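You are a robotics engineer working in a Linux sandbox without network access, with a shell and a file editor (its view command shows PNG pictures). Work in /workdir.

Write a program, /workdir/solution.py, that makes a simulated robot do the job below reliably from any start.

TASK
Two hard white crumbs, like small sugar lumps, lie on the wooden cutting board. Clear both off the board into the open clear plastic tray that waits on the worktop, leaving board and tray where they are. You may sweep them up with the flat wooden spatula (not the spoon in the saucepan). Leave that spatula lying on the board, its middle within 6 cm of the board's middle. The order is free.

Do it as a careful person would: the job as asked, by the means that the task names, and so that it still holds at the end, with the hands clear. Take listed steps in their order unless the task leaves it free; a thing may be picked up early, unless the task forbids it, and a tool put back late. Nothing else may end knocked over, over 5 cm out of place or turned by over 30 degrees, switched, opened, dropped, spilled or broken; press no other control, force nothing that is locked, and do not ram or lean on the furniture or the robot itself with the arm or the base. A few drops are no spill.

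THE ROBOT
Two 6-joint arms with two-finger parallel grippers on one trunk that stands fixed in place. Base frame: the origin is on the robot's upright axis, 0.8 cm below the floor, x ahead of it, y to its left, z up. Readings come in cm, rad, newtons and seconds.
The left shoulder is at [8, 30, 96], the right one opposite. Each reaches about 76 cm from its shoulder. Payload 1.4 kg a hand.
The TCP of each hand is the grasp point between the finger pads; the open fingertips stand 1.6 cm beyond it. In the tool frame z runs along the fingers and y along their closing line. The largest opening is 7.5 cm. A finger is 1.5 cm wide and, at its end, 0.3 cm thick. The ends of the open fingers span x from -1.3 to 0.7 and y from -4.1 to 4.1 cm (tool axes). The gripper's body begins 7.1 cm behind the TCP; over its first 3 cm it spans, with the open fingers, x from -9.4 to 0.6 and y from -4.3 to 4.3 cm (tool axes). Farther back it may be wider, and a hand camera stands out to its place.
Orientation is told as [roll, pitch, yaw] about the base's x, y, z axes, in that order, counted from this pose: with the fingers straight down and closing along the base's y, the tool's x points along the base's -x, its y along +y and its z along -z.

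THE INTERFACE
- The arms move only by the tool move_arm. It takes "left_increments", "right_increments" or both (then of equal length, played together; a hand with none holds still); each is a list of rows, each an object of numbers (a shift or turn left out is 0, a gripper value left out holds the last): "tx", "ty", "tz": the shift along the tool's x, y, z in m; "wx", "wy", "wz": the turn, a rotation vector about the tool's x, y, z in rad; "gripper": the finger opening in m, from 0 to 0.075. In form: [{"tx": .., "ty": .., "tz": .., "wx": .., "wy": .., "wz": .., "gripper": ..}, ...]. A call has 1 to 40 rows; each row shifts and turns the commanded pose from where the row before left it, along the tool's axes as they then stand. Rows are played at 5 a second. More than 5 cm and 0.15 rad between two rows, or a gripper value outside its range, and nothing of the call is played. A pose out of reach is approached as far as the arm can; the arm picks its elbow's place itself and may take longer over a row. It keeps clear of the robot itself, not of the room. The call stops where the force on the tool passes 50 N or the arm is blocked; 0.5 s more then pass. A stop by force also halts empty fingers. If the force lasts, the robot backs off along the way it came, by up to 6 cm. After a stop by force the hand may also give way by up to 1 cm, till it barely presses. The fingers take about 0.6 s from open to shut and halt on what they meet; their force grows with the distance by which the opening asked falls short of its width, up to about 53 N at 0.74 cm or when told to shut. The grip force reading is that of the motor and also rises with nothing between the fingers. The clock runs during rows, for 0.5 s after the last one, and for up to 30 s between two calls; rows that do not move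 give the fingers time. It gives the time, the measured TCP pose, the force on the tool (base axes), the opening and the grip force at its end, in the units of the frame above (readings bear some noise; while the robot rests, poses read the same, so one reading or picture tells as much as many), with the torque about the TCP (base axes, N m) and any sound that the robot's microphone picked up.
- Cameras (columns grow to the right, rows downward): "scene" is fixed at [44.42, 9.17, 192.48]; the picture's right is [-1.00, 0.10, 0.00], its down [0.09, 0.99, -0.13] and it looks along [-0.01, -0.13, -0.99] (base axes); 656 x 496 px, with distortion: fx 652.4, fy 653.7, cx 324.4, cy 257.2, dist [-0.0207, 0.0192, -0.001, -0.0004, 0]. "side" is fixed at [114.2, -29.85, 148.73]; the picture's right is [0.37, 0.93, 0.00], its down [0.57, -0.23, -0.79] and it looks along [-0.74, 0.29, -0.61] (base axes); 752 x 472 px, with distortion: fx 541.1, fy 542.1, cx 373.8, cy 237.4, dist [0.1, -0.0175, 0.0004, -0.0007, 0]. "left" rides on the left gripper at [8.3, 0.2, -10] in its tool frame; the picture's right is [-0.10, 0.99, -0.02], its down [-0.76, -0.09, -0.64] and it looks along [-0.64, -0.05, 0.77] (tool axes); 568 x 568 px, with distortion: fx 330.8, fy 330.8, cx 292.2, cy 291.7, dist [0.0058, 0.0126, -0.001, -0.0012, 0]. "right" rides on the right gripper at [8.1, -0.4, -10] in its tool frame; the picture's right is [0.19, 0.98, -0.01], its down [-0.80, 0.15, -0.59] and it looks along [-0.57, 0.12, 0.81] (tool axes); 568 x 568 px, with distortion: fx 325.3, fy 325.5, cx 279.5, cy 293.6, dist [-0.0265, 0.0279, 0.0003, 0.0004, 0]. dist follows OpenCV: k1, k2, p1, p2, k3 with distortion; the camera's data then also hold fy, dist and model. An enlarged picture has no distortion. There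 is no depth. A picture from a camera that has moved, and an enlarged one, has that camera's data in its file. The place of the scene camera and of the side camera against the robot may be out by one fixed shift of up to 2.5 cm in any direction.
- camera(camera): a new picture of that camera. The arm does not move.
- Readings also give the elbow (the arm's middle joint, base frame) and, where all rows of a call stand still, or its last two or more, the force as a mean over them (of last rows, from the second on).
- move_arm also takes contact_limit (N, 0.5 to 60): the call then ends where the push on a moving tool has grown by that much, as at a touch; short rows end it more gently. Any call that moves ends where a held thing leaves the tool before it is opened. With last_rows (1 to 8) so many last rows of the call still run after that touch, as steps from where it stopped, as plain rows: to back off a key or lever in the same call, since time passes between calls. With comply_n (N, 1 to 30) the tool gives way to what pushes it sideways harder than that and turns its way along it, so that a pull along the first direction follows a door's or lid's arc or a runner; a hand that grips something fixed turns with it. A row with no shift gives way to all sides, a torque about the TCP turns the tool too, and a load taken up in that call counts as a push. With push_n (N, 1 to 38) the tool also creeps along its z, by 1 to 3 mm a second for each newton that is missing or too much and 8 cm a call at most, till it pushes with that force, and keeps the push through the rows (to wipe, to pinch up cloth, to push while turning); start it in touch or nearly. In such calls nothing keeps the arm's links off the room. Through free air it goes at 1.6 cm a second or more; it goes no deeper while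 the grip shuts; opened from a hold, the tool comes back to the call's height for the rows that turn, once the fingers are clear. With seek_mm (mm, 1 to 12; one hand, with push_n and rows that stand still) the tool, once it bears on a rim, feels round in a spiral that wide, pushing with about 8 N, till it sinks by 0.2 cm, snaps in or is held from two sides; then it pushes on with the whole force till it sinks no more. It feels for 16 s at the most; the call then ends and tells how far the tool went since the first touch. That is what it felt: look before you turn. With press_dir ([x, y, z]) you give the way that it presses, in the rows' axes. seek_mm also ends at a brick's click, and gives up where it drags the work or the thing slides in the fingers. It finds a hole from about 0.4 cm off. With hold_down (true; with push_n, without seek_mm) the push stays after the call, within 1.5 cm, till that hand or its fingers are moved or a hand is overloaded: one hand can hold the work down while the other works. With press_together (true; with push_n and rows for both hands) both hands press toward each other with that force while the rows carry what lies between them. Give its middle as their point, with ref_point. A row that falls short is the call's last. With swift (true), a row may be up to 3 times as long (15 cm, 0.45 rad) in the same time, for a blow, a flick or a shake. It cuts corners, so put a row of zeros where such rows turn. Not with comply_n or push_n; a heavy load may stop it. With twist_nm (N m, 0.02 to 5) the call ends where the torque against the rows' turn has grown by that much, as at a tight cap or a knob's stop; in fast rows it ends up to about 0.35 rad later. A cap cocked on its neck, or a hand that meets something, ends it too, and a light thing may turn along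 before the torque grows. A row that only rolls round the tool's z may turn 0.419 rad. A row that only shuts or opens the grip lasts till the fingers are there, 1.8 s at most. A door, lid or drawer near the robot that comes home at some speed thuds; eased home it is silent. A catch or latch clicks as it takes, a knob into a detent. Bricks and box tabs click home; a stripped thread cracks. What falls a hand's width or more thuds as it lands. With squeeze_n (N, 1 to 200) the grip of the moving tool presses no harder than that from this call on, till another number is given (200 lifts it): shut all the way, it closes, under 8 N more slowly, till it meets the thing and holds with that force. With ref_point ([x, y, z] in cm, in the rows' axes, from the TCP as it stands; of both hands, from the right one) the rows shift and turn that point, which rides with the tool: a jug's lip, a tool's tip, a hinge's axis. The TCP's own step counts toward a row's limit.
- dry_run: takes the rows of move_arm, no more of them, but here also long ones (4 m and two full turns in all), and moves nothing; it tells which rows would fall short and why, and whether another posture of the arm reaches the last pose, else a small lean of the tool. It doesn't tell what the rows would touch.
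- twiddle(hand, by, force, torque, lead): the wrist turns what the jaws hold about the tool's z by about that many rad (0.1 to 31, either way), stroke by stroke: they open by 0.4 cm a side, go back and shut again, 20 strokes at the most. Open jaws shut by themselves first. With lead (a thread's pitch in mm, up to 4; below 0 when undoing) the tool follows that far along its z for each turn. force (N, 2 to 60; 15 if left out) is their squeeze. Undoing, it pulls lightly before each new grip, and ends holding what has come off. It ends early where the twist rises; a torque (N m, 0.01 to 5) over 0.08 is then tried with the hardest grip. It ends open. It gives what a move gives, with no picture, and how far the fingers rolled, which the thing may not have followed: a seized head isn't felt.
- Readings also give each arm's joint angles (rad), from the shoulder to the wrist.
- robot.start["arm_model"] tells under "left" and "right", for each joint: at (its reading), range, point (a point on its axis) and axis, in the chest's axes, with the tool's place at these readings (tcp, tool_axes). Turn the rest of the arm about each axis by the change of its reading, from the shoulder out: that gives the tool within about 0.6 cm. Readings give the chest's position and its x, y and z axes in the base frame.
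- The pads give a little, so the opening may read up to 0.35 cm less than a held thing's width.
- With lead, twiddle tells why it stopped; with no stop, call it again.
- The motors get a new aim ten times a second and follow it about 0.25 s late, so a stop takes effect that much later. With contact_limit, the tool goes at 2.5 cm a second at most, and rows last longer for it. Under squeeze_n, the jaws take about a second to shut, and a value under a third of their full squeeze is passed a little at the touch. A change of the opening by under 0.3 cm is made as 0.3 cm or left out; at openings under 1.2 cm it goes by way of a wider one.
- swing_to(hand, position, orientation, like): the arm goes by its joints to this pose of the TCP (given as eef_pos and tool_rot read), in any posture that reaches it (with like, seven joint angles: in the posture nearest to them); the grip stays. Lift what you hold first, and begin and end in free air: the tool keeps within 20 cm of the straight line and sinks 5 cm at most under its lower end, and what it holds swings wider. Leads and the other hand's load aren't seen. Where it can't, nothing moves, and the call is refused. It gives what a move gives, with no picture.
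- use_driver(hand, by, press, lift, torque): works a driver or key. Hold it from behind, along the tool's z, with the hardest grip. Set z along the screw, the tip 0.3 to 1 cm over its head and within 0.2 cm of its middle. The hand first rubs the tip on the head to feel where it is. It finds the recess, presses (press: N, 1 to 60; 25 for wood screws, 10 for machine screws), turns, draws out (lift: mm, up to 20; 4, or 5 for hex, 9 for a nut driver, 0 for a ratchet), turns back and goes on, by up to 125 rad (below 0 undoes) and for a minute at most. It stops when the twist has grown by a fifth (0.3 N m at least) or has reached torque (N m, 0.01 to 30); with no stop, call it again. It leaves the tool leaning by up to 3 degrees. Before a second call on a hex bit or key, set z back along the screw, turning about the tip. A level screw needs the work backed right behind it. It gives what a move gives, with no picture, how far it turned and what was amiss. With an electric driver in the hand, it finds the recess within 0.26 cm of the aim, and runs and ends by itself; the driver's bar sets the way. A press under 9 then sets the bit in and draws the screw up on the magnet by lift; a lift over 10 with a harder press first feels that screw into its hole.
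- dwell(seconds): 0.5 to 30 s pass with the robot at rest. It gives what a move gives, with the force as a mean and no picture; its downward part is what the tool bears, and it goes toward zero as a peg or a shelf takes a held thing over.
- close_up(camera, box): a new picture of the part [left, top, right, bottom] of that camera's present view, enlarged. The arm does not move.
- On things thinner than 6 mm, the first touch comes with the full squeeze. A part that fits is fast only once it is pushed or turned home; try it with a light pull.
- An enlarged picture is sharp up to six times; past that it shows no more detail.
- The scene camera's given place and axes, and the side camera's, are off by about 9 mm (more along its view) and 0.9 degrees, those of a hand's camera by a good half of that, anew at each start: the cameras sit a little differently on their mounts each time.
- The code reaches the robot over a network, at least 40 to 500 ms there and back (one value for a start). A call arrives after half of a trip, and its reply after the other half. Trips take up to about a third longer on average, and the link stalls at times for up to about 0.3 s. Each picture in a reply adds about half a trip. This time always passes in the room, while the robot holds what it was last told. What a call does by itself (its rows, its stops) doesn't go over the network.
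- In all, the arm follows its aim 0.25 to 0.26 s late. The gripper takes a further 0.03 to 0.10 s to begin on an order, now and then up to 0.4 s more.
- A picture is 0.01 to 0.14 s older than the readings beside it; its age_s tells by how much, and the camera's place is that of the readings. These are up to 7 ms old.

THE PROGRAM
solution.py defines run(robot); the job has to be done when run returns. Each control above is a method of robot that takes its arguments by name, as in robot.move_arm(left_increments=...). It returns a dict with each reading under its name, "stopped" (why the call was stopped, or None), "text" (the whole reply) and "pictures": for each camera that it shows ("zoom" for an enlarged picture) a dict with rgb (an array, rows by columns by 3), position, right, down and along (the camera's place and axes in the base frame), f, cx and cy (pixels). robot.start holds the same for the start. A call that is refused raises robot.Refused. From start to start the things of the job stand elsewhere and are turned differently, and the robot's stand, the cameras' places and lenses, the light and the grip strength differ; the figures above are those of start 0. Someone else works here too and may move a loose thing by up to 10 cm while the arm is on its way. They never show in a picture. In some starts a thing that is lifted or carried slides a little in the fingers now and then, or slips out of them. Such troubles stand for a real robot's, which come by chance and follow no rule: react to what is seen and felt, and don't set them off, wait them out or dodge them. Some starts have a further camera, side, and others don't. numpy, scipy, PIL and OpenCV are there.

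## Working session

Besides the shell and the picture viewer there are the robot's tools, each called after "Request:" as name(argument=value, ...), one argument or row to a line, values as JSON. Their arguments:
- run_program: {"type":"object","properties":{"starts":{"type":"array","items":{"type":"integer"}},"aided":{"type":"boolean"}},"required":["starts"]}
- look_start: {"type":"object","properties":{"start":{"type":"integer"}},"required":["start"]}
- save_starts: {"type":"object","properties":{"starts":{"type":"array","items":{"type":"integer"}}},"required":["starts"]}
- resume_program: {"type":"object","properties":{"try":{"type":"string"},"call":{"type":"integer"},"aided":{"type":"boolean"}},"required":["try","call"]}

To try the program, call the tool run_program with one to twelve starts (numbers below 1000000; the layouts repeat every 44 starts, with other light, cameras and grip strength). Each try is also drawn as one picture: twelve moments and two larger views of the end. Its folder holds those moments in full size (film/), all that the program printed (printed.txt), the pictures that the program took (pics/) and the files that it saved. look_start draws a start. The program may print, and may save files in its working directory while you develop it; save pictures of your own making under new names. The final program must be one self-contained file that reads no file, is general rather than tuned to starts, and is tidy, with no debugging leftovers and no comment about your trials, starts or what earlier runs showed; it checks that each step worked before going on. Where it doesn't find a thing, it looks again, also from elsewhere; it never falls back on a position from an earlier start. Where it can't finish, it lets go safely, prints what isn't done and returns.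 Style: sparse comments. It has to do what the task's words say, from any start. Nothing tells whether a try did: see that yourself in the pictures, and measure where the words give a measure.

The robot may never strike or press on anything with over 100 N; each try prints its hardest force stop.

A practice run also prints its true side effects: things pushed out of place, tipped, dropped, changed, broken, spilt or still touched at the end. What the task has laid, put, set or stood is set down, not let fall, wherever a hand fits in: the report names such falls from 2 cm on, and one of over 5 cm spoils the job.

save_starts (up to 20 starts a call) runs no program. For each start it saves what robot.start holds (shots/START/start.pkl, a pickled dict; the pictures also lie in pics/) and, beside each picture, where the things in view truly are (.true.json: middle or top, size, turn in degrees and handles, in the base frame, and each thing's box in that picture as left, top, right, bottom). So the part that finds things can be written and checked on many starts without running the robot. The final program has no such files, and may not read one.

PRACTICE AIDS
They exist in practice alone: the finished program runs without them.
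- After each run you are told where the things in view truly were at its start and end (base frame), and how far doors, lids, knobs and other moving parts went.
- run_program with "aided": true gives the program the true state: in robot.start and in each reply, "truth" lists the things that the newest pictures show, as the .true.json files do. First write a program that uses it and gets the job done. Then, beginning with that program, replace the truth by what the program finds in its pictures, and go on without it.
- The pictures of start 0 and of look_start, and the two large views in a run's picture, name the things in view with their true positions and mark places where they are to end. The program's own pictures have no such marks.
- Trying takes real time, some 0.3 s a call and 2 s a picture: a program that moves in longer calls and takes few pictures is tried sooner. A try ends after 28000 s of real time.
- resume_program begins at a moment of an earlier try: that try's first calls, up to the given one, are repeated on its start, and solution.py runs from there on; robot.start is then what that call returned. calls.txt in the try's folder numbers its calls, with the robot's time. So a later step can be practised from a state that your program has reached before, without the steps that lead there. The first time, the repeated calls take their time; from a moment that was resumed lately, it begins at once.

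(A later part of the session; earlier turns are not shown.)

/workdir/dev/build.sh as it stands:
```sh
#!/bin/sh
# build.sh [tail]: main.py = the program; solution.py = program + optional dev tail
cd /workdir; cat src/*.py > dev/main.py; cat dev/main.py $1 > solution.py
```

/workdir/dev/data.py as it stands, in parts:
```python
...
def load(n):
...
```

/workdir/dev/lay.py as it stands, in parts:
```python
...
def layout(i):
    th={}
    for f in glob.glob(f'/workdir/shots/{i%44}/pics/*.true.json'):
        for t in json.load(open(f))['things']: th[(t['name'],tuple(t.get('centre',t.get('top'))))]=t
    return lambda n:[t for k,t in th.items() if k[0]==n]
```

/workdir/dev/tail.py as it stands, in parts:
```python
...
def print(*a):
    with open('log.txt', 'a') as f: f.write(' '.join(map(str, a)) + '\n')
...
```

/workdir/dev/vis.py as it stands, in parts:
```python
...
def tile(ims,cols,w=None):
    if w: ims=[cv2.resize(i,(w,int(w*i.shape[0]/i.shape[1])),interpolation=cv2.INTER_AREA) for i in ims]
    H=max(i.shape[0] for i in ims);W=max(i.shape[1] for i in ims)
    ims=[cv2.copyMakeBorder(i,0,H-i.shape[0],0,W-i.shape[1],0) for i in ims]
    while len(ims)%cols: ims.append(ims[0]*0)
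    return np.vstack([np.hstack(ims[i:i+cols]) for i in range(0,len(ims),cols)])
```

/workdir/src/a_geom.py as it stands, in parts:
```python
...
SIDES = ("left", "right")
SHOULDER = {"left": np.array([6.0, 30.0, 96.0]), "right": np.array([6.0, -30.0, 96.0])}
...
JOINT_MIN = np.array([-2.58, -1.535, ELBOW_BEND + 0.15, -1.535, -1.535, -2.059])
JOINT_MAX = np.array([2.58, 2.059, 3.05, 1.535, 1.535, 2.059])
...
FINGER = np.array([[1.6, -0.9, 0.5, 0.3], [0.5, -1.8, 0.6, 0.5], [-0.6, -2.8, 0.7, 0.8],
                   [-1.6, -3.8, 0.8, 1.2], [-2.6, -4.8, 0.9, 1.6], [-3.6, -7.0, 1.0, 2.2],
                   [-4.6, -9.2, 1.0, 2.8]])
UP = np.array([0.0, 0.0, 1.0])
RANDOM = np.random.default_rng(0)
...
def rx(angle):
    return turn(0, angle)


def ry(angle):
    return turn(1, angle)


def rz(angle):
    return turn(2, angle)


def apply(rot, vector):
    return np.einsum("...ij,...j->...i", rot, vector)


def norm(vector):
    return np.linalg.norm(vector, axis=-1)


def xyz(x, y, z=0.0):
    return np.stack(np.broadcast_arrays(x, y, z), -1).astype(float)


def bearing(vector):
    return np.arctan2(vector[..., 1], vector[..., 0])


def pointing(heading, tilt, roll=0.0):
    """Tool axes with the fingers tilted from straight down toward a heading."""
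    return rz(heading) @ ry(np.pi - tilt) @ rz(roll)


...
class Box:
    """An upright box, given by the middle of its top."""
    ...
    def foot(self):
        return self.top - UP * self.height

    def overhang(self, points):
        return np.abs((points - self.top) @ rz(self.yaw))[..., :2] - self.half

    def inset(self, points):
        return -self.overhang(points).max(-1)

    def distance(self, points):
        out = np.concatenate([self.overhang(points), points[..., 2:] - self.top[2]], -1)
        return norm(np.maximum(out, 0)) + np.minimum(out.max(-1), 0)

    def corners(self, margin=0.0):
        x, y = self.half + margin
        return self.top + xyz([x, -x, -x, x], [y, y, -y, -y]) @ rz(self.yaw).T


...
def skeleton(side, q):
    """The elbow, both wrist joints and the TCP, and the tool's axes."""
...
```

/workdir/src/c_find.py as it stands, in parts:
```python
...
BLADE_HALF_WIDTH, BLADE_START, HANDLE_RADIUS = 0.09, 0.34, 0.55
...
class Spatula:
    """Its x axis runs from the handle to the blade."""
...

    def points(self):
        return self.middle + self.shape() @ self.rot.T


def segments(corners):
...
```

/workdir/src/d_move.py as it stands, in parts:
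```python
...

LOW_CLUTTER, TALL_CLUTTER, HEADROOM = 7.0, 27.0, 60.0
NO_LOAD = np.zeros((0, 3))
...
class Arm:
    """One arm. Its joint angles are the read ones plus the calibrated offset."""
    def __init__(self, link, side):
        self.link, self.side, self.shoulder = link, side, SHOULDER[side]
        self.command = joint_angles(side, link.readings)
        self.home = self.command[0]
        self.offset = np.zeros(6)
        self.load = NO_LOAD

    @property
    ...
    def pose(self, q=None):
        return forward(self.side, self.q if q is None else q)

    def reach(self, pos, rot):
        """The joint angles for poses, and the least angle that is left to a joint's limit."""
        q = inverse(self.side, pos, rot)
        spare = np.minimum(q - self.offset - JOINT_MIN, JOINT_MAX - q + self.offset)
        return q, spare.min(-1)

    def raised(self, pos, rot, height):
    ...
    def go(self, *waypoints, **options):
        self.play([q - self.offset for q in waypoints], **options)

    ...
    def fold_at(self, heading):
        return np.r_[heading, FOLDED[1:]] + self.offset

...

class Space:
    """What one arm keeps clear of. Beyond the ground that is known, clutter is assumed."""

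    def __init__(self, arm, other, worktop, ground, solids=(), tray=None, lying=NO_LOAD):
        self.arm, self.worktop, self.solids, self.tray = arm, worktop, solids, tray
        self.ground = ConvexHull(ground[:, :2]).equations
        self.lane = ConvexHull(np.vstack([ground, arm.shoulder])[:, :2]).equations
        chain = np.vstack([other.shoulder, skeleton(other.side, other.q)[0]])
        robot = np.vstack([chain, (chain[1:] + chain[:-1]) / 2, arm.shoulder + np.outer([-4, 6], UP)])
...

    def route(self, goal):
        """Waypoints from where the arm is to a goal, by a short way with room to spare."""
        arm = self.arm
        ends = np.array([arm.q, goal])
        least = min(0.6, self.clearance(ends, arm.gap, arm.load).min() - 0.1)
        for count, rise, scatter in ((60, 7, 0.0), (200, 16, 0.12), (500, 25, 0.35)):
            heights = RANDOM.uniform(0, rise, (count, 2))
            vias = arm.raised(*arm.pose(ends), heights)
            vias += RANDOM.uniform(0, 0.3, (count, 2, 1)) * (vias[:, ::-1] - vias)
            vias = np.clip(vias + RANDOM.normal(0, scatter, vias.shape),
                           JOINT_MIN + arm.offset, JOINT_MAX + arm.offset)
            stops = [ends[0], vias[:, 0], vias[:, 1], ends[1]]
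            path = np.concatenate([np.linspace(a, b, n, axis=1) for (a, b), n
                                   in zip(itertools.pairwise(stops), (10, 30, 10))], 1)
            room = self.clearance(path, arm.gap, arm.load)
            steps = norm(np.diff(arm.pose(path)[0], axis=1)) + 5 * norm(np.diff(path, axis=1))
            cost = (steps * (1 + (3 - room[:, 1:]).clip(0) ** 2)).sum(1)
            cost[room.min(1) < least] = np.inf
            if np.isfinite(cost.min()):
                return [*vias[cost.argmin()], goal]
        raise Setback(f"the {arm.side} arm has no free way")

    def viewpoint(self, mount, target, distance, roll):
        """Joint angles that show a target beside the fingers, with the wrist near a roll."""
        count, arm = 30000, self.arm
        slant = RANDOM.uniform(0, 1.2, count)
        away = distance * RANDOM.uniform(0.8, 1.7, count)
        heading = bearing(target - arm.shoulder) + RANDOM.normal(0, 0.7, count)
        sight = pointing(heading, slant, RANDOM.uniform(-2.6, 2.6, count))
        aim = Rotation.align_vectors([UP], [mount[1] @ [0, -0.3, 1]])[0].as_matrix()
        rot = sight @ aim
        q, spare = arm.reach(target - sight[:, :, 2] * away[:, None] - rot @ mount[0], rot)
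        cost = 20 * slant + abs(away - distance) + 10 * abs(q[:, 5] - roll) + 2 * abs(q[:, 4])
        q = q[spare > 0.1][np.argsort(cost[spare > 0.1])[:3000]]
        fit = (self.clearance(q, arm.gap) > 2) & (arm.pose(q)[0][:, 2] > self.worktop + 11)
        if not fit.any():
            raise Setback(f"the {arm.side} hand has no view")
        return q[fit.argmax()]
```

View /workdir/dev/v.png

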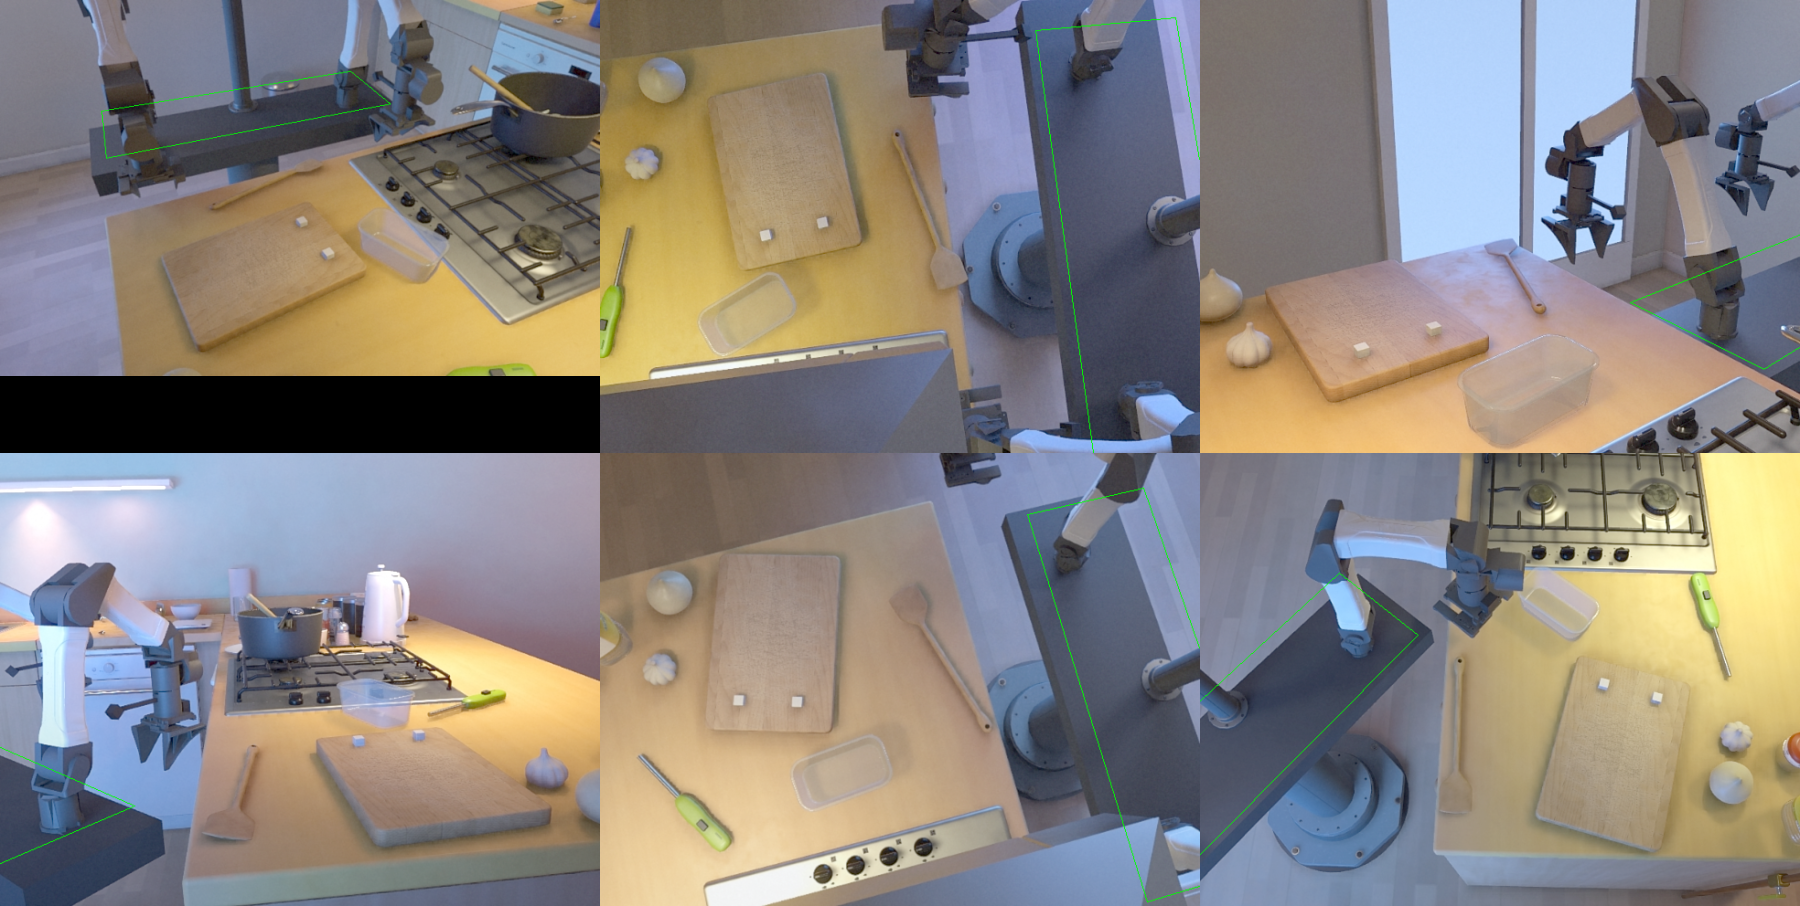

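```bash
cd /workdir && python - <<'EOF'
s=open('src/d_move.py').read()
a=s.index('class Space:'); b=s.index('    def route(self, goal):')
s=s[:a]+'''def tightness(value, least, ample):
    """A cost that is nil for an ample value and endless below the least one."""
    return np.where(value > least, 3 * ((ample - value) / (ample - least)).clip(0) ** 2, np.inf)


class Space:
    """What one arm keeps clear of. Beyond the ground that is known, clutter is assumed."""

    def __init__(self, arm, other, worktop, ground, solids=(), tray=None, lying=NO_LOAD):
        self.arm, self.worktop, self.solids, self.tray = arm, worktop, solids, tray
        self.ground = ConvexHull(ground[:, :2]).equations
        self.lane = ConvexHull(np.vstack([ground, arm.shoulder])[:, :2]).equations
        chain = np.vstack([other.shoulder, skeleton(other.side, other.fold_at(other.home))[0]])
        posts = [shoulder + z * UP for shoulder in SHOULDER.values() for z in (-6, 4)]
        robot = np.vstack([chain, (chain[1:] + chain[:-1]) / 2, posts])
        self.balls = np.vstack([robot, lying])
        self.radii = np.r_[np.full(len(robot), 8.0), np.full(len(lying), 1.0)]

    def room(self, points, give=0.0):
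        """The free distance around points, which may come nearer to surfaces by `give`."""
        above = points[..., 2] - self.worktop
        flat = xyz(points[..., 0], points[..., 1], 1)
        near = norm((points - self.arm.shoulder)[..., :2]) - 25
        off_lane = np.minimum((flat @ self.lane.T).max(-1), near)
        rooms = [above + give, np.maximum(HEADROOM - above, -near),
                 np.maximum(above - LOW_CLUTTER, 4.5 - (flat @ self.ground.T).max(-1)),
                 np.maximum(above - TALL_CLUTTER, 7 - off_lane)]
        rooms += [solid.distance(points + xyz(0, 0, give)) for solid in self.solids]
        if self.tray:
            over = points[..., 2] - self.tray.top[2]
            inset = self.tray.inset(points)
            wall = np.maximum(-0.3 - inset, inset - 0.8 + 0.15 * over.clip(None, 0))
            rooms.append(np.hypot(wall.clip(0), over.clip(0)))
        squares = (points ** 2).sum(-1)[..., None] + (self.balls ** 2).sum(1)
        rooms.append((np.sqrt(abs(squares - 2 * points @ self.balls.T)) - self.radii).min(-1))
        return np.min(rooms, 0)

    def clearance(self, q, gap, load=NO_LOAD, resting=False):
        """The least room around the hand and its load. Resting fingertips may touch a surface."""
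        z, back, front, thick = FINGER.T
        fingers = [xyz(x, sign * (gap / 2 + thick), z) for x in (back, front) for sign in (-1, 1)]
        plate = list(itertools.product((-9.4, -6, -2.5, 1), (-4.4, 0, 4.4), [-5.6]))
        bulk = np.array([[9, 0, -11.1, 1.6], [5, 0, -11.3, 0.9], [1.5, 0, -11.3, 0.9],
                         [-4.4, 0, -11, 3], [-4.4, 0, -17, 3.5], [-4.4, 0, -23, 4]])
        hand = np.vstack([*fingers, plate, load, bulk[:, :3]])
        radii = np.r_[np.zeros(len(hand) - len(bulk)), bulk[:, 3]]
        pos, rot = self.arm.pose(q)
        points = pos[..., None, :] + hand @ rot.swapaxes(-1, -2)
        return (self.room(points, resting * (0.7 * hand[:, 2] + 1.1).clip(0)) - radii).min(-1)

    def best(self, pos, rot, cost, gap):
        """For each row of sampled moves, the least cost and the joint angles of that move.

        A move is a list of positions with one orientation."""
        q, spare = self.arm.reach(pos, rot[..., None, :, :])
        cost = cost + tightness(spare.min(-1), 0.04, 0.25)
        total = np.full(cost.shape, np.inf)
        for columns in np.array_split(np.argsort(cost), 1 + cost.size // 1000, axis=1):
            hopeful = np.take_along_axis(cost, columns, 1) < total.min(1, keepdims=True) - 0.2
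            if not hopeful.any():
                break
            batch = np.nonzero(hopeful)[0], columns[hopeful]
            room = self.clearance(q[batch], gap, resting=True).min(-1)
            total[batch] = cost[batch] + tightness(room, 0.5, 2)
        return total.min(1), q[np.arange(len(q)), total.argmin(1)]

'''+s[b:]
s=s.replace('''        spare = np.minimum(q - self.offset - JOINT_MIN, JOINT_MAX - q + self.offset)
        return q, spare.min(-1)
''','''        spare = np.minimum(q - self.offset - JOINT_MIN, JOINT_MAX - q + self.offset)
        return q, (spare - [0, 0, 0.12, 0, 0, 0]).min(-1)
''')
s=s.replace("q = q[spare > 0.1][np.argsort(cost[spare > 0.1])[:3000]]","q = q[spare > 0.05][np.argsort(cost[spare > 0.05])[:3000]]")
open('src/d_move.py','w').write(s)
s=open('src/a_geom.py').read()
s=s.replace('''    def inset(self, points):
        return -self.overhang(points).max(-1)
''','''    def inset(self, points, rounding=0.0):
        out = self.overhang(points) + rounding
        return rounding - norm(np.maximum(out, 0)) - np.minimum(out.max(-1), 0)
''')
open('src/a_geom.py','w').write(s)
s=open('src/d_move.py').read()
s=s.replace("inset = self.tray.inset(points)","inset = self.tray.inset(points, 2)")
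open('src/d_move.py','w').write(s)
EOF
cat > src/e_plan.py <<'EOF'
# ---------------------------------------------------------------- planning

PAD = np.array([-0.05, 0.0, 1.1])
HOVER, CRUMB_OPENING, HANDLE_OPENING = 3.5, 4.2, 3.2
uniform = RANDOM.uniform


@dataclass
class Plan:
    arm: Arm
    cost: float
    poses: np.ndarray

    def __bool__(self):
        return bool(self.cost < np.inf)


def cheapest(arm, costs, poses):
    return Plan(arm, costs.min(), poses[costs.argmin()])


def around(point, surface, rot, gap):
    """The TCP with the pads around a point and the lowest fingertip on a surface."""
    z, back, front, thick = FINGER[0]
    tips = xyz([back, front], [[-gap / 2 - thick], [gap / 2 + thick]], z).reshape(-1, 3)
    pos = point - rot @ PAD
    upward = UP - rot[..., 1] * rot[..., 2:, 1]
    rise = surface - (rot[..., 2, :] @ tips.T).min(-1) - pos[..., 2]
    return pos + upward * (rise / upward[..., 2])[..., None]


def from_above(pos, height=1.5, count=2):
    return np.linspace(pos + xyz(0, 0, height), pos, count, axis=-2)


class Scene:
    """What is known of the things, and the moves that follow from it."""

    def __init__(self, arms):
        self.arms = arms
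        self.middle = self.board = self.tray = self.spatula = None
        self.crumbs, self.cleared = [], []

    def space(self, arm, *handled):
        """The space of an arm, in which the things that it handles are no obstacles."""
        other = self.arms[arm is self.arms[0]]
        if not self.board:
            ground = Box(self.middle, 0, np.full(2, 8), 0).corners()
            return Space(arm, other, self.middle[2] + 1, ground)
        if not (self.tray and self.spatula):
            return Space(arm, other, self.board.top[2], self.board.corners(1))
        ground = np.vstack([self.board.corners(), self.tray.corners(), self.ground])
        lying = [thing.points() for thing in (self.spatula, *self.crumbs, *self.cleared)
                 if not any(thing is one for one in (arm.held, *handled))]
        return Space(arm, other, self.board.foot[2], ground, [self.board], self.tray,
                     np.vstack([NO_LOAD, *lying]))

    def pinches(self, space, feet, count, yaw=None):
        shape = len(feet), count
        heading = bearing(feet - space.arm.shoulder)[:, None] + RANDOM.normal(0, 0.5, shape)
        heading += (uniform(size=shape) < 0.3) * uniform(-2, 2, shape)
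        tilt = RANDOM.triangular(-0.4, 0.8, 0.9, shape)
        rot = pointing(heading, tilt)
        pos = around(feet[:, None], feet[:, 2:], rot, CRUMB_OPENING)
        cost = 2 * (tilt - 0.1) ** 2
        if yaw is not None:
            cost += 3 * np.sin(2 * (heading - yaw)) ** 2
        return space.best(from_above(pos), rot, cost, CRUMB_OPENING)

    def plan_pinch(self, arm, crumb):
        space = self.space(arm, crumb)
        return cheapest(arm, *self.pinches(space, crumb.foot[None], 6000, crumb.yaw))

    def plan_drop(self, arm):
        """A way down into the tray that ends as near to its floor as the hand can go."""
        shape, tray = (1, 40000), self.tray
        fall = (tray.height + 2.5) * uniform(size=shape) ** 1.5
        spot = xyz(*uniform(-1, 1, (2, *shape))) * [*(tray.half - 2.4), 0] @ rz(tray.yaw).T
        spot = tray.foot + spot + xyz(0, 0, 1.4 + fall)
        heading = bearing(spot - arm.shoulder) + RANDOM.normal(0, 0.4, shape)
        rot = pointing(heading, uniform(0, 1.5, shape), RANDOM.normal(0, 0.6, shape))
        pos = spot - rot @ PAD
        cost = fall + tightness(tray.inset(spot, 2), 2.3, 4.3)
        cost += tightness(-abs(rot[..., 2, 1]), -0.55, 0)
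        for crumb in self.cleared:
            cost += tightness(norm((spot - crumb.top)[..., :2]), -1, 5)
        height = np.maximum(tray.top[2] + 2.5 - spot[..., 2], 0.5)
        return cheapest(arm, *self.space(arm).best(from_above(pos, height, 3), rot, cost, 2.7))

    def landings(self, crumb, takers):
        """Spots on the board, and what it would cost to get a crumb from there to the tray."""
        board = self.board
        x, y = np.meshgrid(*[np.linspace(2.2 - half, half - 2.2, 15) for half in board.half])
        spots = board.top + xyz(x.ravel(), y.ravel()) @ rz(board.yaw).T
        costs = [self.pinches(self.space(arm, crumb, self.spatula), spots, 150)[0]
                 + (0 if arm in takers else 8) for arm in self.arms]
        costs += [norm(spots - arm.shoulder) - 30 for arm in takers]
        cost = np.min(costs, 0) + tightness(board.inset(spots), 1.5, 4.5)
        cost += tightness(norm(spots - board.top), -1, 8)
        for other in self.crumbs:
            if other is not crumb:
                cost += tightness(norm(spots - other.foot), 3.5, 7)
        return spots[cost < np.inf], cost[cost < np.inf]

    def plan_set_down(self, arm, spots, costs):
        """A place on the board for the crumb that an arm holds."""
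        rot = rz(RANDOM.normal(0, 0.7, (len(spots), 100))) @ arm.grip[1]
        pos = around(spots[:, None], spots[:, 2:], rot, CRUMB_OPENING)
        return cheapest(arm, *self.space(arm).best(from_above(pos), rot, costs[:, None], 3))

    def grips(self, arm):
        """Ways to take the handle: their costs, and the tool's poses in the spatula's frame."""
        spatula = self.spatula
        along, heading, tilt = (v.reshape(-1, 1) for v in np.meshgrid(
            np.arange(-0.37, 0.2, 0.06), [0, np.pi], np.arange(-0.3, 0.8, 0.15)))
        roll = np.linspace(-0.45, 0.45, 13)
        rot = spatula.rot @ rx(roll) @ pointing(heading, tilt)
        point = spatula.middle + spatula.length * along[..., None] * spatula.rot[:, 0]
        pos = around(point, point[..., 2] - HANDLE_RADIUS, rot, 2 * HANDLE_RADIUS)
        cost = 8 * (along - 0.05) ** 2 + 3 * tilt ** 2 + 60 * roll ** 2
        cost, q = self.space(arm, spatula).best(from_above(pos), rot, cost, HANDLE_OPENING)
        return cost[cost < np.inf], *spatula.local(*arm.pose(q[cost < np.inf, -1]))

    def tool_moves(self, space, grips, middles, turns, cost):
        """For each grip, the best of some moves of the spatula."""
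        points = middles[:, :, None] + (self.spatula.shape() @ turns.swapaxes(1, 2))[:, None]
        cost = cost + tightness(space.room(points, 3).min((1, 2)), 0.5, 3)
        keep = np.argsort(cost)[:120000 // len(grips[0])]
        pos = middles[keep] + apply(turns[keep], grips[1][:, None])[:, :, None]
        return space.best(pos, turns[keep] @ grips[2][:, None], grips[0][:, None] + cost[keep], 2)

    def layings(self, arm, grips, crumbs):
        count, board = 3000, self.board
        offset = RANDOM.exponential(2.5, count)
        middles = board.top + apply(rz(uniform(0, 7, count)), xyz(offset, 0, HANDLE_RADIUS))
        turns = rz(uniform(0, 2 * np.pi, count))
        points = middles[:, None] + self.spatula.shape() @ turns.swapaxes(1, 2)
        cost = (offset / 2.2) ** 2 + 15 * (offset > 4.4) + tightness(board.inset(middles), 4, 6)
        cost += 0.5 * (1 - board.inset(points).min(1)).clip(0)
        for crumb in crumbs:
            approach = np.linspace(crumb.foot, 0.75 * crumb.foot + 0.25 * arm.shoulder, 5)
            apart = norm((points[:, :, None] - approach)[..., :2]).min(1)
            cost += 3 * tightness(apart[:, 0], 2, 6) + tightness(apart.min(1), -1, 5)
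        return self.tool_moves(self.space(arm, self.spatula), grips, from_above(middles), turns, cost)

    def strokes(self, arm, grips, crumb, spots, costs):
        """Strokes that push a crumb to one of some spots, with the side of blade or handle."""
        count, length = 6000, self.spatula.length
        chance = np.exp((costs.min() - costs) / 6)
        pick = RANDOM.choice(len(spots), count, p=chance / chance.sum())
        push = (spots[pick] - crumb.foot) * [1, 1, 0]
        way = push / norm(push)[:, None]
        side, end = RANDOM.choice([-1, 1], (2, count))
        hook, roll = uniform(0, 0.35, count), uniform(0, 1, count) ** 2
        turns = rz(bearing(push) - side * (np.pi / 2 + end * hook)) @ ry(0.07 * end)
        turns = turns @ rx(-side * roll)
        edge = np.where(end[:, None] > 0, length * xyz(0.41, side * BLADE_HALF_WIDTH),
                        xyz(3.2 - length / 2, side * HANDLE_RADIUS))
        middle = crumb.foot - apply(turns, edge) - crumb.half[0] * way
        lowest = (self.spatula.shape() @ turns[:, 2].T - self.spatula.thickness()[:, None]).min(0)
        middle[:, 2] = self.board.top[2] - lowest
        middles = np.linspace(middle - 1.8 * way, middle + push, 3, axis=1)
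        cost = costs[pick] + 0.1 * norm(push) + 20 * hook ** 2 + roll + 1.5 * (end < 0)
        return self.tool_moves(self.space(arm, self.spatula, crumb), grips, middles, turns, cost)


EOF
python - <<'EOF'
s=open('/workdir/src/c_find.py').read()
s=s.replace('''    def points(self):
        return self.middle + self.shape() @ self.rot.T
''','''    def thickness(self):
        return np.where(self.shape()[:, 0] < 0.3 * self.length, HANDLE_RADIUS, 0.1)

    def points(self):
        return self.middle + self.shape() @ self.rot.T

    def local(self, pos, rot):
        return (pos - self.middle) @ self.rot, self.rot.T @ rot
''')
open('/workdir/src/c_find.py','w').write(s)
s=open('/workdir/src/a_geom.py').read()
s=s.replace('''    def corners(self, margin=0.0):''','''    def points(self):
        return np.array([(self.top + self.foot) / 2])

    def corners(self, margin=0.0):''')
open('/workdir/src/a_geom.py','w').write(s)
s=open('/workdir/src/d_move.py').read()
s=s.replace("        self.load = NO_LOAD\n","        self.held = self.grip = None\n        self.load = NO_LOAD\n")
open('/workdir/src/d_move.py','w').write(s)
EOF
cd dev; sh build.sh dev/tail.py; cat > t20.py <<'EOF'
from data import *
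class L: pass
def scene(i):
    T=layout(i); l=L(); l.readings=pickle.load(open(f'../shots/{i}/start.pkl','rb')); S=Scene([Arm(l,s) for s in SIDES]); D=np.radians
    b=T('board')[0]; t=T('food box')[0]; z,rim=t['foot_top_z']; p=T('wooden spatula')[0]
    S.board=Box(np.array(b['top']),D(b['yaw']),np.array(b['size'])*[1.087,1.11]/2,b['top'][2]-z); S.middle=S.board.top
    S.tray=Box(np.r_[t['centre'][:2],rim],D(t['yaw']),np.array(t['size'][:2])/2,rim-z)
    S.spatula=Spatula(np.r_[p['centre'][:2],z+.55],rz(D(p['yaw'])),p['size'][0]); S.ground=S.spatula.points()
    S.crumbs=[Box(np.r_[c['centre'][:2],c['foot_top_z'][1]],D(c['yaw']),np.array(c['size'][:2])/2,c['foot_top_z'][1]-b['top'][2]) for c in T('sugar cube')]
    return S
if __name__=='__main__':
  for i in map(int,sys.argv[1:]):
    S=scene(i); t=time.time(); out=[i]
    dr=[S.plan_drop(a) for a in S.arms]; takers=[p.arm for p in dr if p]
    for p in dr:
        if p: pos,rot=p.arm.pose(p.poses[-1]); out.append('%s%.0f(f%.1f)'%(p.arm.side[0],p.cost,(pos+rot@PAD)[2]-S.tray.foot[2]-1.1))
    G={}
    out.append('lay')
    for a in S.arms:
        g=S.grips(a)
        if len(g[0]): c,_=S.layings(a,g,[]); G[a]=(c,*g[1:]); out.append('%s%.0f'%(a.side[0],c.min()))
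    for c in S.crumbs:
        P=[S.plan_pinch(a,c) for a in S.arms]; out.append('| '+' '.join('%s%.1f'%(p.arm.side[0],p.cost) for p in P if p))
        if not any(p and p.arm in takers for p in P):
            keep=S.crumbs; S.crumbs=[k for k in keep if k is c or not any(S.plan_pinch(a,k) for a in takers)]
            sp,co=S.landings(c,takers); out.append('land%.0f'%co.min())
            for a in G:
                k,q=S.strokes(a,G[a],c,sp,co); j=k.argmin(); pos,rot=a.pose(q[j]); R=rot[0]@G[a][2][j].T
                out.append('%s%.0f'%(a.side[0],k.min())+('' if k[j]==np.inf else '(s%.0f gr%.2f len%.0f %s r%.1f)'%(G[a][1][j][0],G[a][2][j][2,1],norm(pos[-1]-pos[0]),'B' if R[2,0]<0 else 'H',R[2,1])))
            S.crumbs=keep
    print(*out,'%.0fs'%(time.time()-t),flush=True)
EOF
(python t20.py $(seq 0 21) > /tmp/a.txt 2>&1 &  python t20.py $(seq 22 43) > /tmp/b.txt 2>&1; wait); cat /tmp/a.txt /tmp/b.txt
```

```text
0 l6(f5.8) r7(f6.4) lay l35 r3 | r3.3 | l1.1 r0.3 2s
1 l3(f2.1) r5(f5.2) lay l17 r1 | l3.6 r0.8 | l0.9 r0.2 2s
2 l6(f6.0) lay l20 rinf |  land1 l29(s-5 gr-0.30 len16 B r-0.8) rinf |  land1 l23(s-5 gr-0.30 len5 B r-0.6) rinf 2s
3 l4(f3.8) lay l2 | l1.0 | l0.2 1s
4 l5(f4.0) r6(f5.5) lay linf r2 | r7.0 | r0.6 2s
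5 l6(f6.5) r6(f5.1) lay linf r5 |  land0 linf r12(s4 gr-0.07 len15 H r0.8) | r5.0 2s
6 l5(f5.5) r9(f7.8) lay l10 r4 |  land0 l15(s2 gr0.00 len10 H r-0.0) r6(s-1 gr0.07 len7 B r-0.7) | l0.6 r1.1 2s
7 l5(f3.7) r6(f4.6) lay l9 r2 | r0.9 | l1.0 r0.2 2s
8 l4(f3.2) r4(f2.4) lay linf r0 | r0.2 | l2.8 r0.0 2s
9 l8(f7.7) lay linf r15 |  land10 linf rinf |  land4 linf rinf 2s
10 l5(f3.9) r5(f4.1) lay linf r0 | r0.6 | l1.1 r0.1 2s
11 l4(f4.0) r3(f2.1) lay l41 r0 | r0.2 | l2.6 r0.0 2s
12 l5(f3.7) r4(f3.4) lay linf r1 | r1.1 | r0.3 2s
13 r6(f5.4) lay r4 | r2.4 | r0.3 1s
14 l4(f3.3) r5(f4.7) lay l4 r1 | l1.2 r3.0 | l0.2 r0.6 2s
15 l6(f5.4) lay l6 r3 |  land1 l10(s-4 gr-0.00 len4 B r-0.8) r6(s1 gr0.00 len7 H r0.6) | l2.7 r3.1 2s
16 l4(f3.7) lay l5 rinf |  land0 l11(s2 gr-0.00 len8 H r0.7) rinf | l0.5 2s
17 l4(f3.4) lay l3 | l0.8 | l0.3 1s
18 l3(f3.1) r5(f4.5) lay l5 r0 | r0.7 | l0.5 r0.2 2s
19 l6(f6.6) r6(f6.4) lay r1 | r0.8 | r0.2 1s
20 l6(f5.5) r4(f2.8) lay r2 | r0.5 | r0.0 2s
21 l7(f5.5) r7(f6.1) lay r3 |  land0 r7(s2 gr-0.00 len10 H r0.7) | r0.7 2s
22 l4(f2.2) lay l6 |  land0 l11(s-5 gr-0.07 len8 B r-0.8) | l0.6 2s
23 l6(f5.4) r6(f4.9) lay l18 r2 | r0.7 | l5.3 r0.4 2s
24 l6(f5.1) r6(f5.6) lay linf r8 |  land1 linf r15(s4 gr-0.00 len25 H r-0.5) | r1.5 2s
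25 l4(f3.7) r7(f6.1) lay l3 r1 | l1.0 r2.7 | l0.2 r0.5 2s
26 l5(f4.4) r6(f5.4) lay l41 r0 | r0.5 | l2.0 r0.1 1s
27 l3(f1.8) r3(f3.0) lay l29 r0 | r0.4 | l1.3 r0.0 2s
28 r7(f6.9) lay r2 |  land0 r6(s2 gr0.00 len14 H r0.5) | r1.7 1s
29 l5(f4.1) lay l3 | l0.9 | l0.2 1s
30 l7(f6.9) r11(f8.9) lay linf r5 |  land0 linf r7(s-1 gr0.07 len11 B r-0.8) | l2.6 r0.5 2s
31 l4(f3.9) lay l4 | l0.8 | l0.2 1s
32 l5(f4.4) r6(f6.4) lay l40 r5 |  land0 l82(s6 gr0.00 len8 H r-0.1) r9(s-3 gr0.07 len20 B r0.5) | l2.5 r1.7 2s
33 l3(f1.8) r6(f5.3) lay l3 r3 | l1.8 | l0.3 r0.7 1s
34 l5(f4.3) r7(f6.0) lay l29 r0 | r0.6 | l1.6 r0.1 1s
35 l10(f8.5) lay linf r14 |  land1 linf r32(s-3 gr0.07 len13 B r-0.8) | l2.5 1s
36 l6(f5.3) r5(f5.0) lay l37 r0 | r0.6 | l1.1 r0.1 2s
37 l3(f2.2) r5(f4.4) lay l6 r1 | r7.4 | l0.6 r0.9 2s
38 l5(f4.2) r6(f5.3) lay linf r4 |  land0 linf r6(s-1 gr0.07 len11 B r-0.8) | l1.4 r0.8 2s
39 l6(f5.9) lay linf rinf |  land1 linf rinf | l2.7 2s
40 l4(f3.8) r7(f6.1) lay l4 r3 | l3.2 | l0.3 r1.1 2s
41 l5(f3.5) r5(f4.5) lay linf r4 |  land0 linf r7(s1 gr0.07 len11 B r-0.7) | l2.4 r0.9 3s
42 l3(f2.7) r6(f5.2) lay l4 r0 | l2.3 r2.9 | l0.3 r0.5 2s
43 r5(f3.9) lay r2 | r0.8 | r0.2 1s
```

```bash
cd /workdir/dev && cat > t21.py <<'EOF'
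from t20 import *
def plot(S,i,extra=()):
    im=np.full((560,600,3),255,np.uint8); P=lambda p:np.round(np.stack([300-5*p[...,1],550-5*p[...,0]],-1)).astype(np.int32)
    for b in (S.board,S.tray,*S.crumbs): cv2.polylines(im,[P(b.corners())],True,(0,0,0),1)
    for p in S.spatula.points(): cv2.circle(im,tuple(P(p)),2,(0,100,200),-1)
    for a in S.arms:
        for r in (1,62): cv2.circle(im,tuple(P(a.shoulder)),5*r,(255,0,0),1)
    for e in extra:
        for p in e: cv2.circle(im,tuple(P(p)),2,(0,180,0),-1)
    cv2.putText(im,'%d z%.0f'%(i,S.board.foot[2]),(10,30),0,1,(0,0,0),2); return im
if __name__=='__main__': cv2.imwrite('v.png',tile([plot(scene(i),i) for i in (2,9,35,39,24,5)],3))
EOF
python t21.py
```

```text
(no output)
```

View /workdir/dev/v.png

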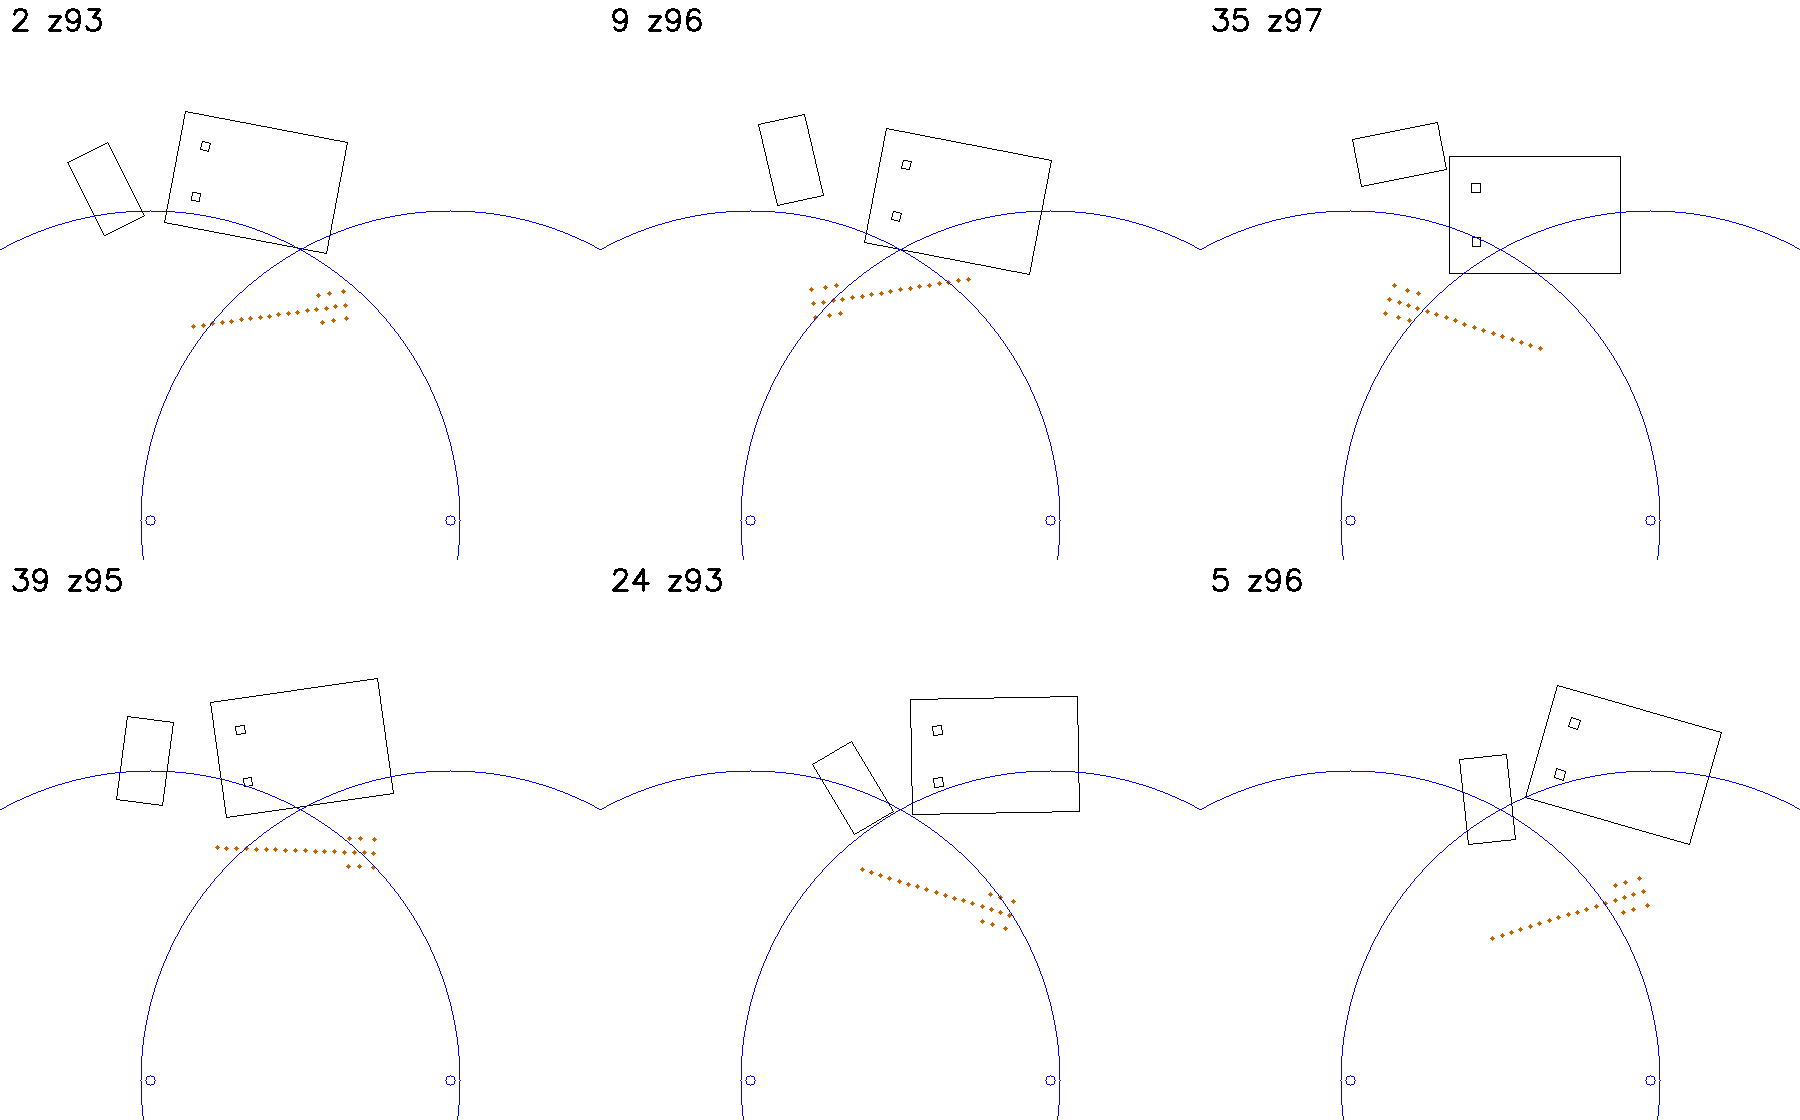

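```bash
cd /workdir/dev && cat > t22.py <<'EOF'
from t20 import *
for i,k,h,al in ((39,0,0,-.37),(2,0,0,-.37),(9,1,0,-.37),(9,0,np.pi,.17),(35,0,np.pi,.17)):
    S=scene(i); a=S.arms[k]; sp=S.spatula; space=S.space(a,sp); print(i,a.side)
    for tilt in (.3,.6,.75):
        roll=np.linspace(-.6,.6,9); rot=sp.rot@rx(roll)@pointing(h,tilt); pt=sp.middle+al*sp.length*sp.rot[:,0]
        pos=around(pt,pt[2]-.55,rot,1.1); q,s=a.reach(pos+1.5*UP,rot); print('  ',tilt,s,space.clearance(a.reach(pos,rot)[0],3.2,resting=True).round(1),q[4])
EOF
python t22.py
```

```text
39 left
   0.3 [-0.67 -0.56 -0.45 -0.34 -0.27  0.12  0.45  0.72  0.8 ] [-9.  -6.5 -4.2 -2.5 -0.9 -0.6 -1.4 -2.1 -2.7] [-0.34  1.05  0.24  1.76  0.29  1.26]
   0.6 [-0.65 -0.53 -0.42 -0.3  -0.27  0.3   0.59  0.73  0.71] [-7.2 -6.3 -4.8 -2.8 -1.2 -2.  -2.7 -3.1 -3.4] [-0.23  1.05  0.24  1.72  0.59  1.33]
   0.75 [-0.64 -0.52 -0.41 -0.29  0.02  0.37  0.64  0.68  0.67] [-8.4 -6.7 -4.7 -2.4 -1.5 -1.9 -2.3 -2.8 -3.2] [-0.18  0.89  0.61  1.51  0.74  1.37]
2 left
   0.3 [-0.66 -0.55 -0.3   0.03  0.27  0.49  0.7   0.9   0.89] [-1.6 -0.2  0.8  1.   0.2 -0.7 -1.5 -2.2 -2.7] [-0.29  0.5   1.25  1.26  0.27  1.13]
   0.6 [-0.62 -0.38 -0.04  0.21  0.44  0.65  0.85  0.85  0.76] [-4.  -3.1 -2.9 -2.9 -2.9 -2.9 -2.9 -3.1 -3.4] [-0.16  0.4   1.45  1.1   0.57  1.21]
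   0.75 [-0.6  -0.22  0.05  0.29  0.51  0.72  0.82  0.81  0.71] [-4.8 -5.  -5.  -5.  -5.1 -5.  -5.  -5.1 -5.2] [-0.1   0.37  1.53  1.02  0.72  1.25]
9 right
   0.3 [ 0.73  0.63  0.31 -0.27 -0.27 -0.35 -0.47 -0.58 -0.69] [ -1.8  -1.   -0.1   0.4  -1.6  -3.7  -5.2  -7.7 -10.2] [ 0.39  1.06  0.24  1.77 -0.29 -1.33]
   0.6 [ 0.64  0.64  0.42 -0.1  -0.27 -0.33 -0.45 -0.57 -0.68] [-1.7 -1.  -0.2  0.8 -0.5 -2.8 -4.5 -6.4 -8.8] [ 0.28  1.07  0.24  1.75 -0.59 -1.42]
   0.75 [ 0.59  0.59  0.45  0.06 -0.27 -0.33 -0.45 -0.57 -0.68] [-1.6 -0.9 -0.2 -0.3 -0.5 -2.3 -4.4 -5.7 -7.9] [ 0.23  1.09  0.24  1.75 -0.75 -1.47]
9 left
   0.3 [ 0.9   0.67  0.42  0.01 -0.27 -0.27 -0.36 -0.46 -0.57] [-1.8 -0.6  0.3  1.2  0.5 -1.  -2.3 -3.4 -4.5] [-0.45  1.04  0.24  1.69  0.24  0.94]
   0.6 [ 1.02  0.96  0.75  0.52  0.25 -0.27 -0.27 -0.35 -0.47] [-1.1 -1.  -0.9 -0.7 -0.6 -0.7 -2.1 -3.3 -4.5] [-0.36  0.77  0.76  1.29  0.51  0.97]
   0.75 [ 0.99  1.03  0.9   0.69  0.46  0.13 -0.27 -0.27 -0.4 ] [-1.5 -1.4 -1.3 -1.2 -1.2 -1.1 -1.5 -2.8 -3.9] [-0.31  0.65  1.02  1.08  0.65  0.97]
35 left
   0.3 [ 0.57  0.57  0.4   0.13 -0.23 -0.48 -0.58 -0.69 -0.79] [-1.8 -0.6  0.3  1.2  1.8  1.1 -0.4 -1.8 -4. ] [-0.38  0.85  0.5   1.77  0.3   1.5 ]
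   0.6 [ 0.42  0.42  0.37  0.1  -0.23 -0.51 -0.61 -0.71 -0.81] [-1.4 -0.6  0.1  0.5  0.8  0.6 -0.2 -1.5 -3.5] [-0.26  0.83  0.58  1.77  0.6   1.63]
   0.75 [ 0.33  0.33  0.32  0.06 -0.26 -0.54 -0.65 -0.74 -0.84] [-1.3 -0.3 -0.1  0.1  0.3  0.1 -0.7 -1.5 -3. ] [-0.21  0.85  0.59  1.8   0.74  1.71]
```

```bash
cd /workdir/dev && cat > t23.py <<'EOF'
from t20 import *
import json,collections
R=collections.defaultdict(list)
for i in range(44):
    S=scene(i); th={}
    for f in glob.glob(f'/workdir/shots/{i}/pics/*.true.json'):
        for t in json.load(open(f))['things']: th[(t['name'],tuple(t.get('centre',t.get('top'))))]=t
    sp=[S.space(a) for a in S.arms]
    for t in th.values():
        if 'foot_top_z' not in t or t['name'] in('sugar cube','food box','wooden spatula'): continue
        h=t['foot_top_z'][1]-S.board.foot[2]
        if h<.5: continue
        c=Box(np.array(t['centre']),np.radians(t.get('yaw',0)),np.array(t['size'][:2])/2,0).corners(); c=np.vstack([np.linspace(a,b,20) for a,b in zip(c,np.roll(c,1,0))]); c[:,2]=1
        R[t['name']].append((h,(c@sp[0].ground.T).max(1).min(),min((c@s.lane.T).max(1).min() for s in sp if norm(s.arm.shoulder-S.board.top)<85)))
for k,v in R.items():
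    v=np.array(v)
    if v[:,2].min()<12: print(k,len(v),'h %.1f'%v[:,0].max(),'ground',np.sort(v[:,1])[[0,len(v)//10,len(v)//2]],'lane',np.sort(v[:,2])[[0,len(v)//10,len(v)//2]])
EOF
python t23.py
```

```text
small burner crown 39 h 2.4 ground [12.22 12.98 16.39] lane [ 5.28  7.61 12.1 ]
small burner cap 39 h 3.0 ground [12.49 13.13 16.62] lane [ 5.53  7.86 12.26]
wooden spoon 25 h 23.8 ground [21.16 23.45 27.09] lane [11.24 12.48 18.16]
narrow pan support 34 h 4.8 ground [4.54 5.46 7.26] lane [-3.77 -1.78  3.43]
black saucepan 29 h 20.2 ground [10.94 11.62 14.22] lane [2.02 3.38 7.88]
wooden board 29 h 2.4 ground [-21.79 -18.74 -13.68] lane [-23.2  -22.34 -20.73]
onion 5 h 7.9 ground [1.72 1.72 2.32] lane [1.72 1.72 2.32]
garlic bulb 2 h 4.9 ground [4.22 4.22 6.32] lane [4.22 4.22 6.32]
green gas lighter 1 h 1.9 ground [3.85 3.85 3.85] lane [3.85 3.85 3.85]
```

```bash
cd /workdir && python - <<'EOF'
s=open('src/d_move.py').read()
s=s.replace("LOW_CLUTTER, TALL_CLUTTER, HEADROOM = 7.0, 27.0, 60.0","FLAT_CLUTTER, LOW_CLUTTER, TALL_CLUTTER, HEADROOM = 3.0, 7.0, 27.0, 60.0")
s=s.replace('''                 np.maximum(above - LOW_CLUTTER, 4.5 - (flat @ self.ground.T).max(-1)),
''','''                 np.maximum(above - FLAT_CLUTTER, 6 - (flat @ self.ground.T).max(-1)),
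                 np.maximum(above - LOW_CLUTTER, 4 - off_lane),
''')
open('src/d_move.py','w').write(s)
EOF
cd dev; sh build.sh dev/tail.py; python t20.py 2 5 9 24 32 35 39; cat > t24.py <<'EOF'
from t20 import *
# what a re-grip from the board could give
for i in map(int,sys.argv[1:]):
    S=scene(i); takers=[a for a in S.arms if S.plan_drop(a)]; L=S.spatula.length
    S.crumbs=[k for k in S.crumbs if not any(S.plan_pinch(a,k) for a in takers)]
    al,h,t=(v.ravel() for v in np.meshgrid(np.arange(-0.37, 0.2, 0.06), [0, np.pi], np.arange(-0.3, 0.8, 0.15)))
    rot=pointing(h,t); g=(8*(al-.05)**2+3*t**2,around(xyz(al*L,0),-.55,rot,1.1),rot)
    for a in S.arms:
        c,_=S.layings(a,g,[]); j=c.argmin(); print(i,a.side,'lay %.0f'%c[j],np.array([al[j],h[j],t[j]]),end=' ')
        for k in S.crumbs:
            x,_=S.strokes(a,g,k,*S.landings(k,takers)); j=x.argmin(); print('stroke %.0f n%d'%(x[j],(x<25).sum()),np.array([al[j],h[j],t[j]]),end=' ')
        print()
EOF
python t24.py 2 9 35 39
```

```text
2 l6(f5.9) lay l10 rinf |  land1 l17(s-12 gr-0.00 len15 B r-0.8) rinf | l4.3 3s
5 l6(f5.4) r6(f5.7) lay linf r5 |  land0 linf r11(s4 gr-0.15 len14 H r0.7) | r5.1 3s
9 l7(f7.5) lay linf r8 |  land5 linf r17(s-10 gr-0.22 len17 B r-0.6) |  land3 linf r12(s-12 gr-0.22 len7 B r-0.6) 3s
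24 l6(f5.5) r7(f6.8) lay linf r7 |  land1 linf r12(s4 gr-0.00 len23 H r-0.6) | r1.5 3s
32 l5(f4.1) r6(f6.3) lay linf r4 |  land0 linf r7(s-3 gr-0.00 len15 B r-0.8) | l2.4 r1.7 3s
35 l10(f8.8) lay linf r6 |  land1 linf r11(s-12 gr-0.00 len12 B r-0.7) | l2.4 2s
39 l6(f5.0) lay l12 rinf |  land1 linf rinf | l2.8 2s
2 left lay inf [-0.37  0.   -0.3 ] stroke inf n0 [-0.37  0.   -0.3 ] 
2 right lay inf [-0.37  0.   -0.3 ] stroke inf n0 [-0.37  0.   -0.3 ] 
9 left lay inf [-0.37  0.   -0.3 ] stroke 14 n19 [-0.25  0.    0.45] stroke 13 n73 [-0.19  0.    0.6 ] 
9 right lay 5 [-0.37  0.    0.6 ] stroke 8 n42 [-0.25  0.    0.45] stroke 5 n92 [-0.07  0.    0.45] 
35 left lay 5 [-0.37  0.    0.75] stroke 6 n31 [-0.13  0.    0.45] 
35 right lay 4 [-0.25  0.    0.75] stroke 4 n69 [-0.13  3.14 -0.3 ] 
39 left lay inf [-0.37  0.   -0.3 ] stroke inf n0 [-0.37  0.   -0.3 ] 
39 right lay inf [-0.37  0.   -0.3 ] stroke inf n0 [-0.37  0.   -0.3 ] 
```

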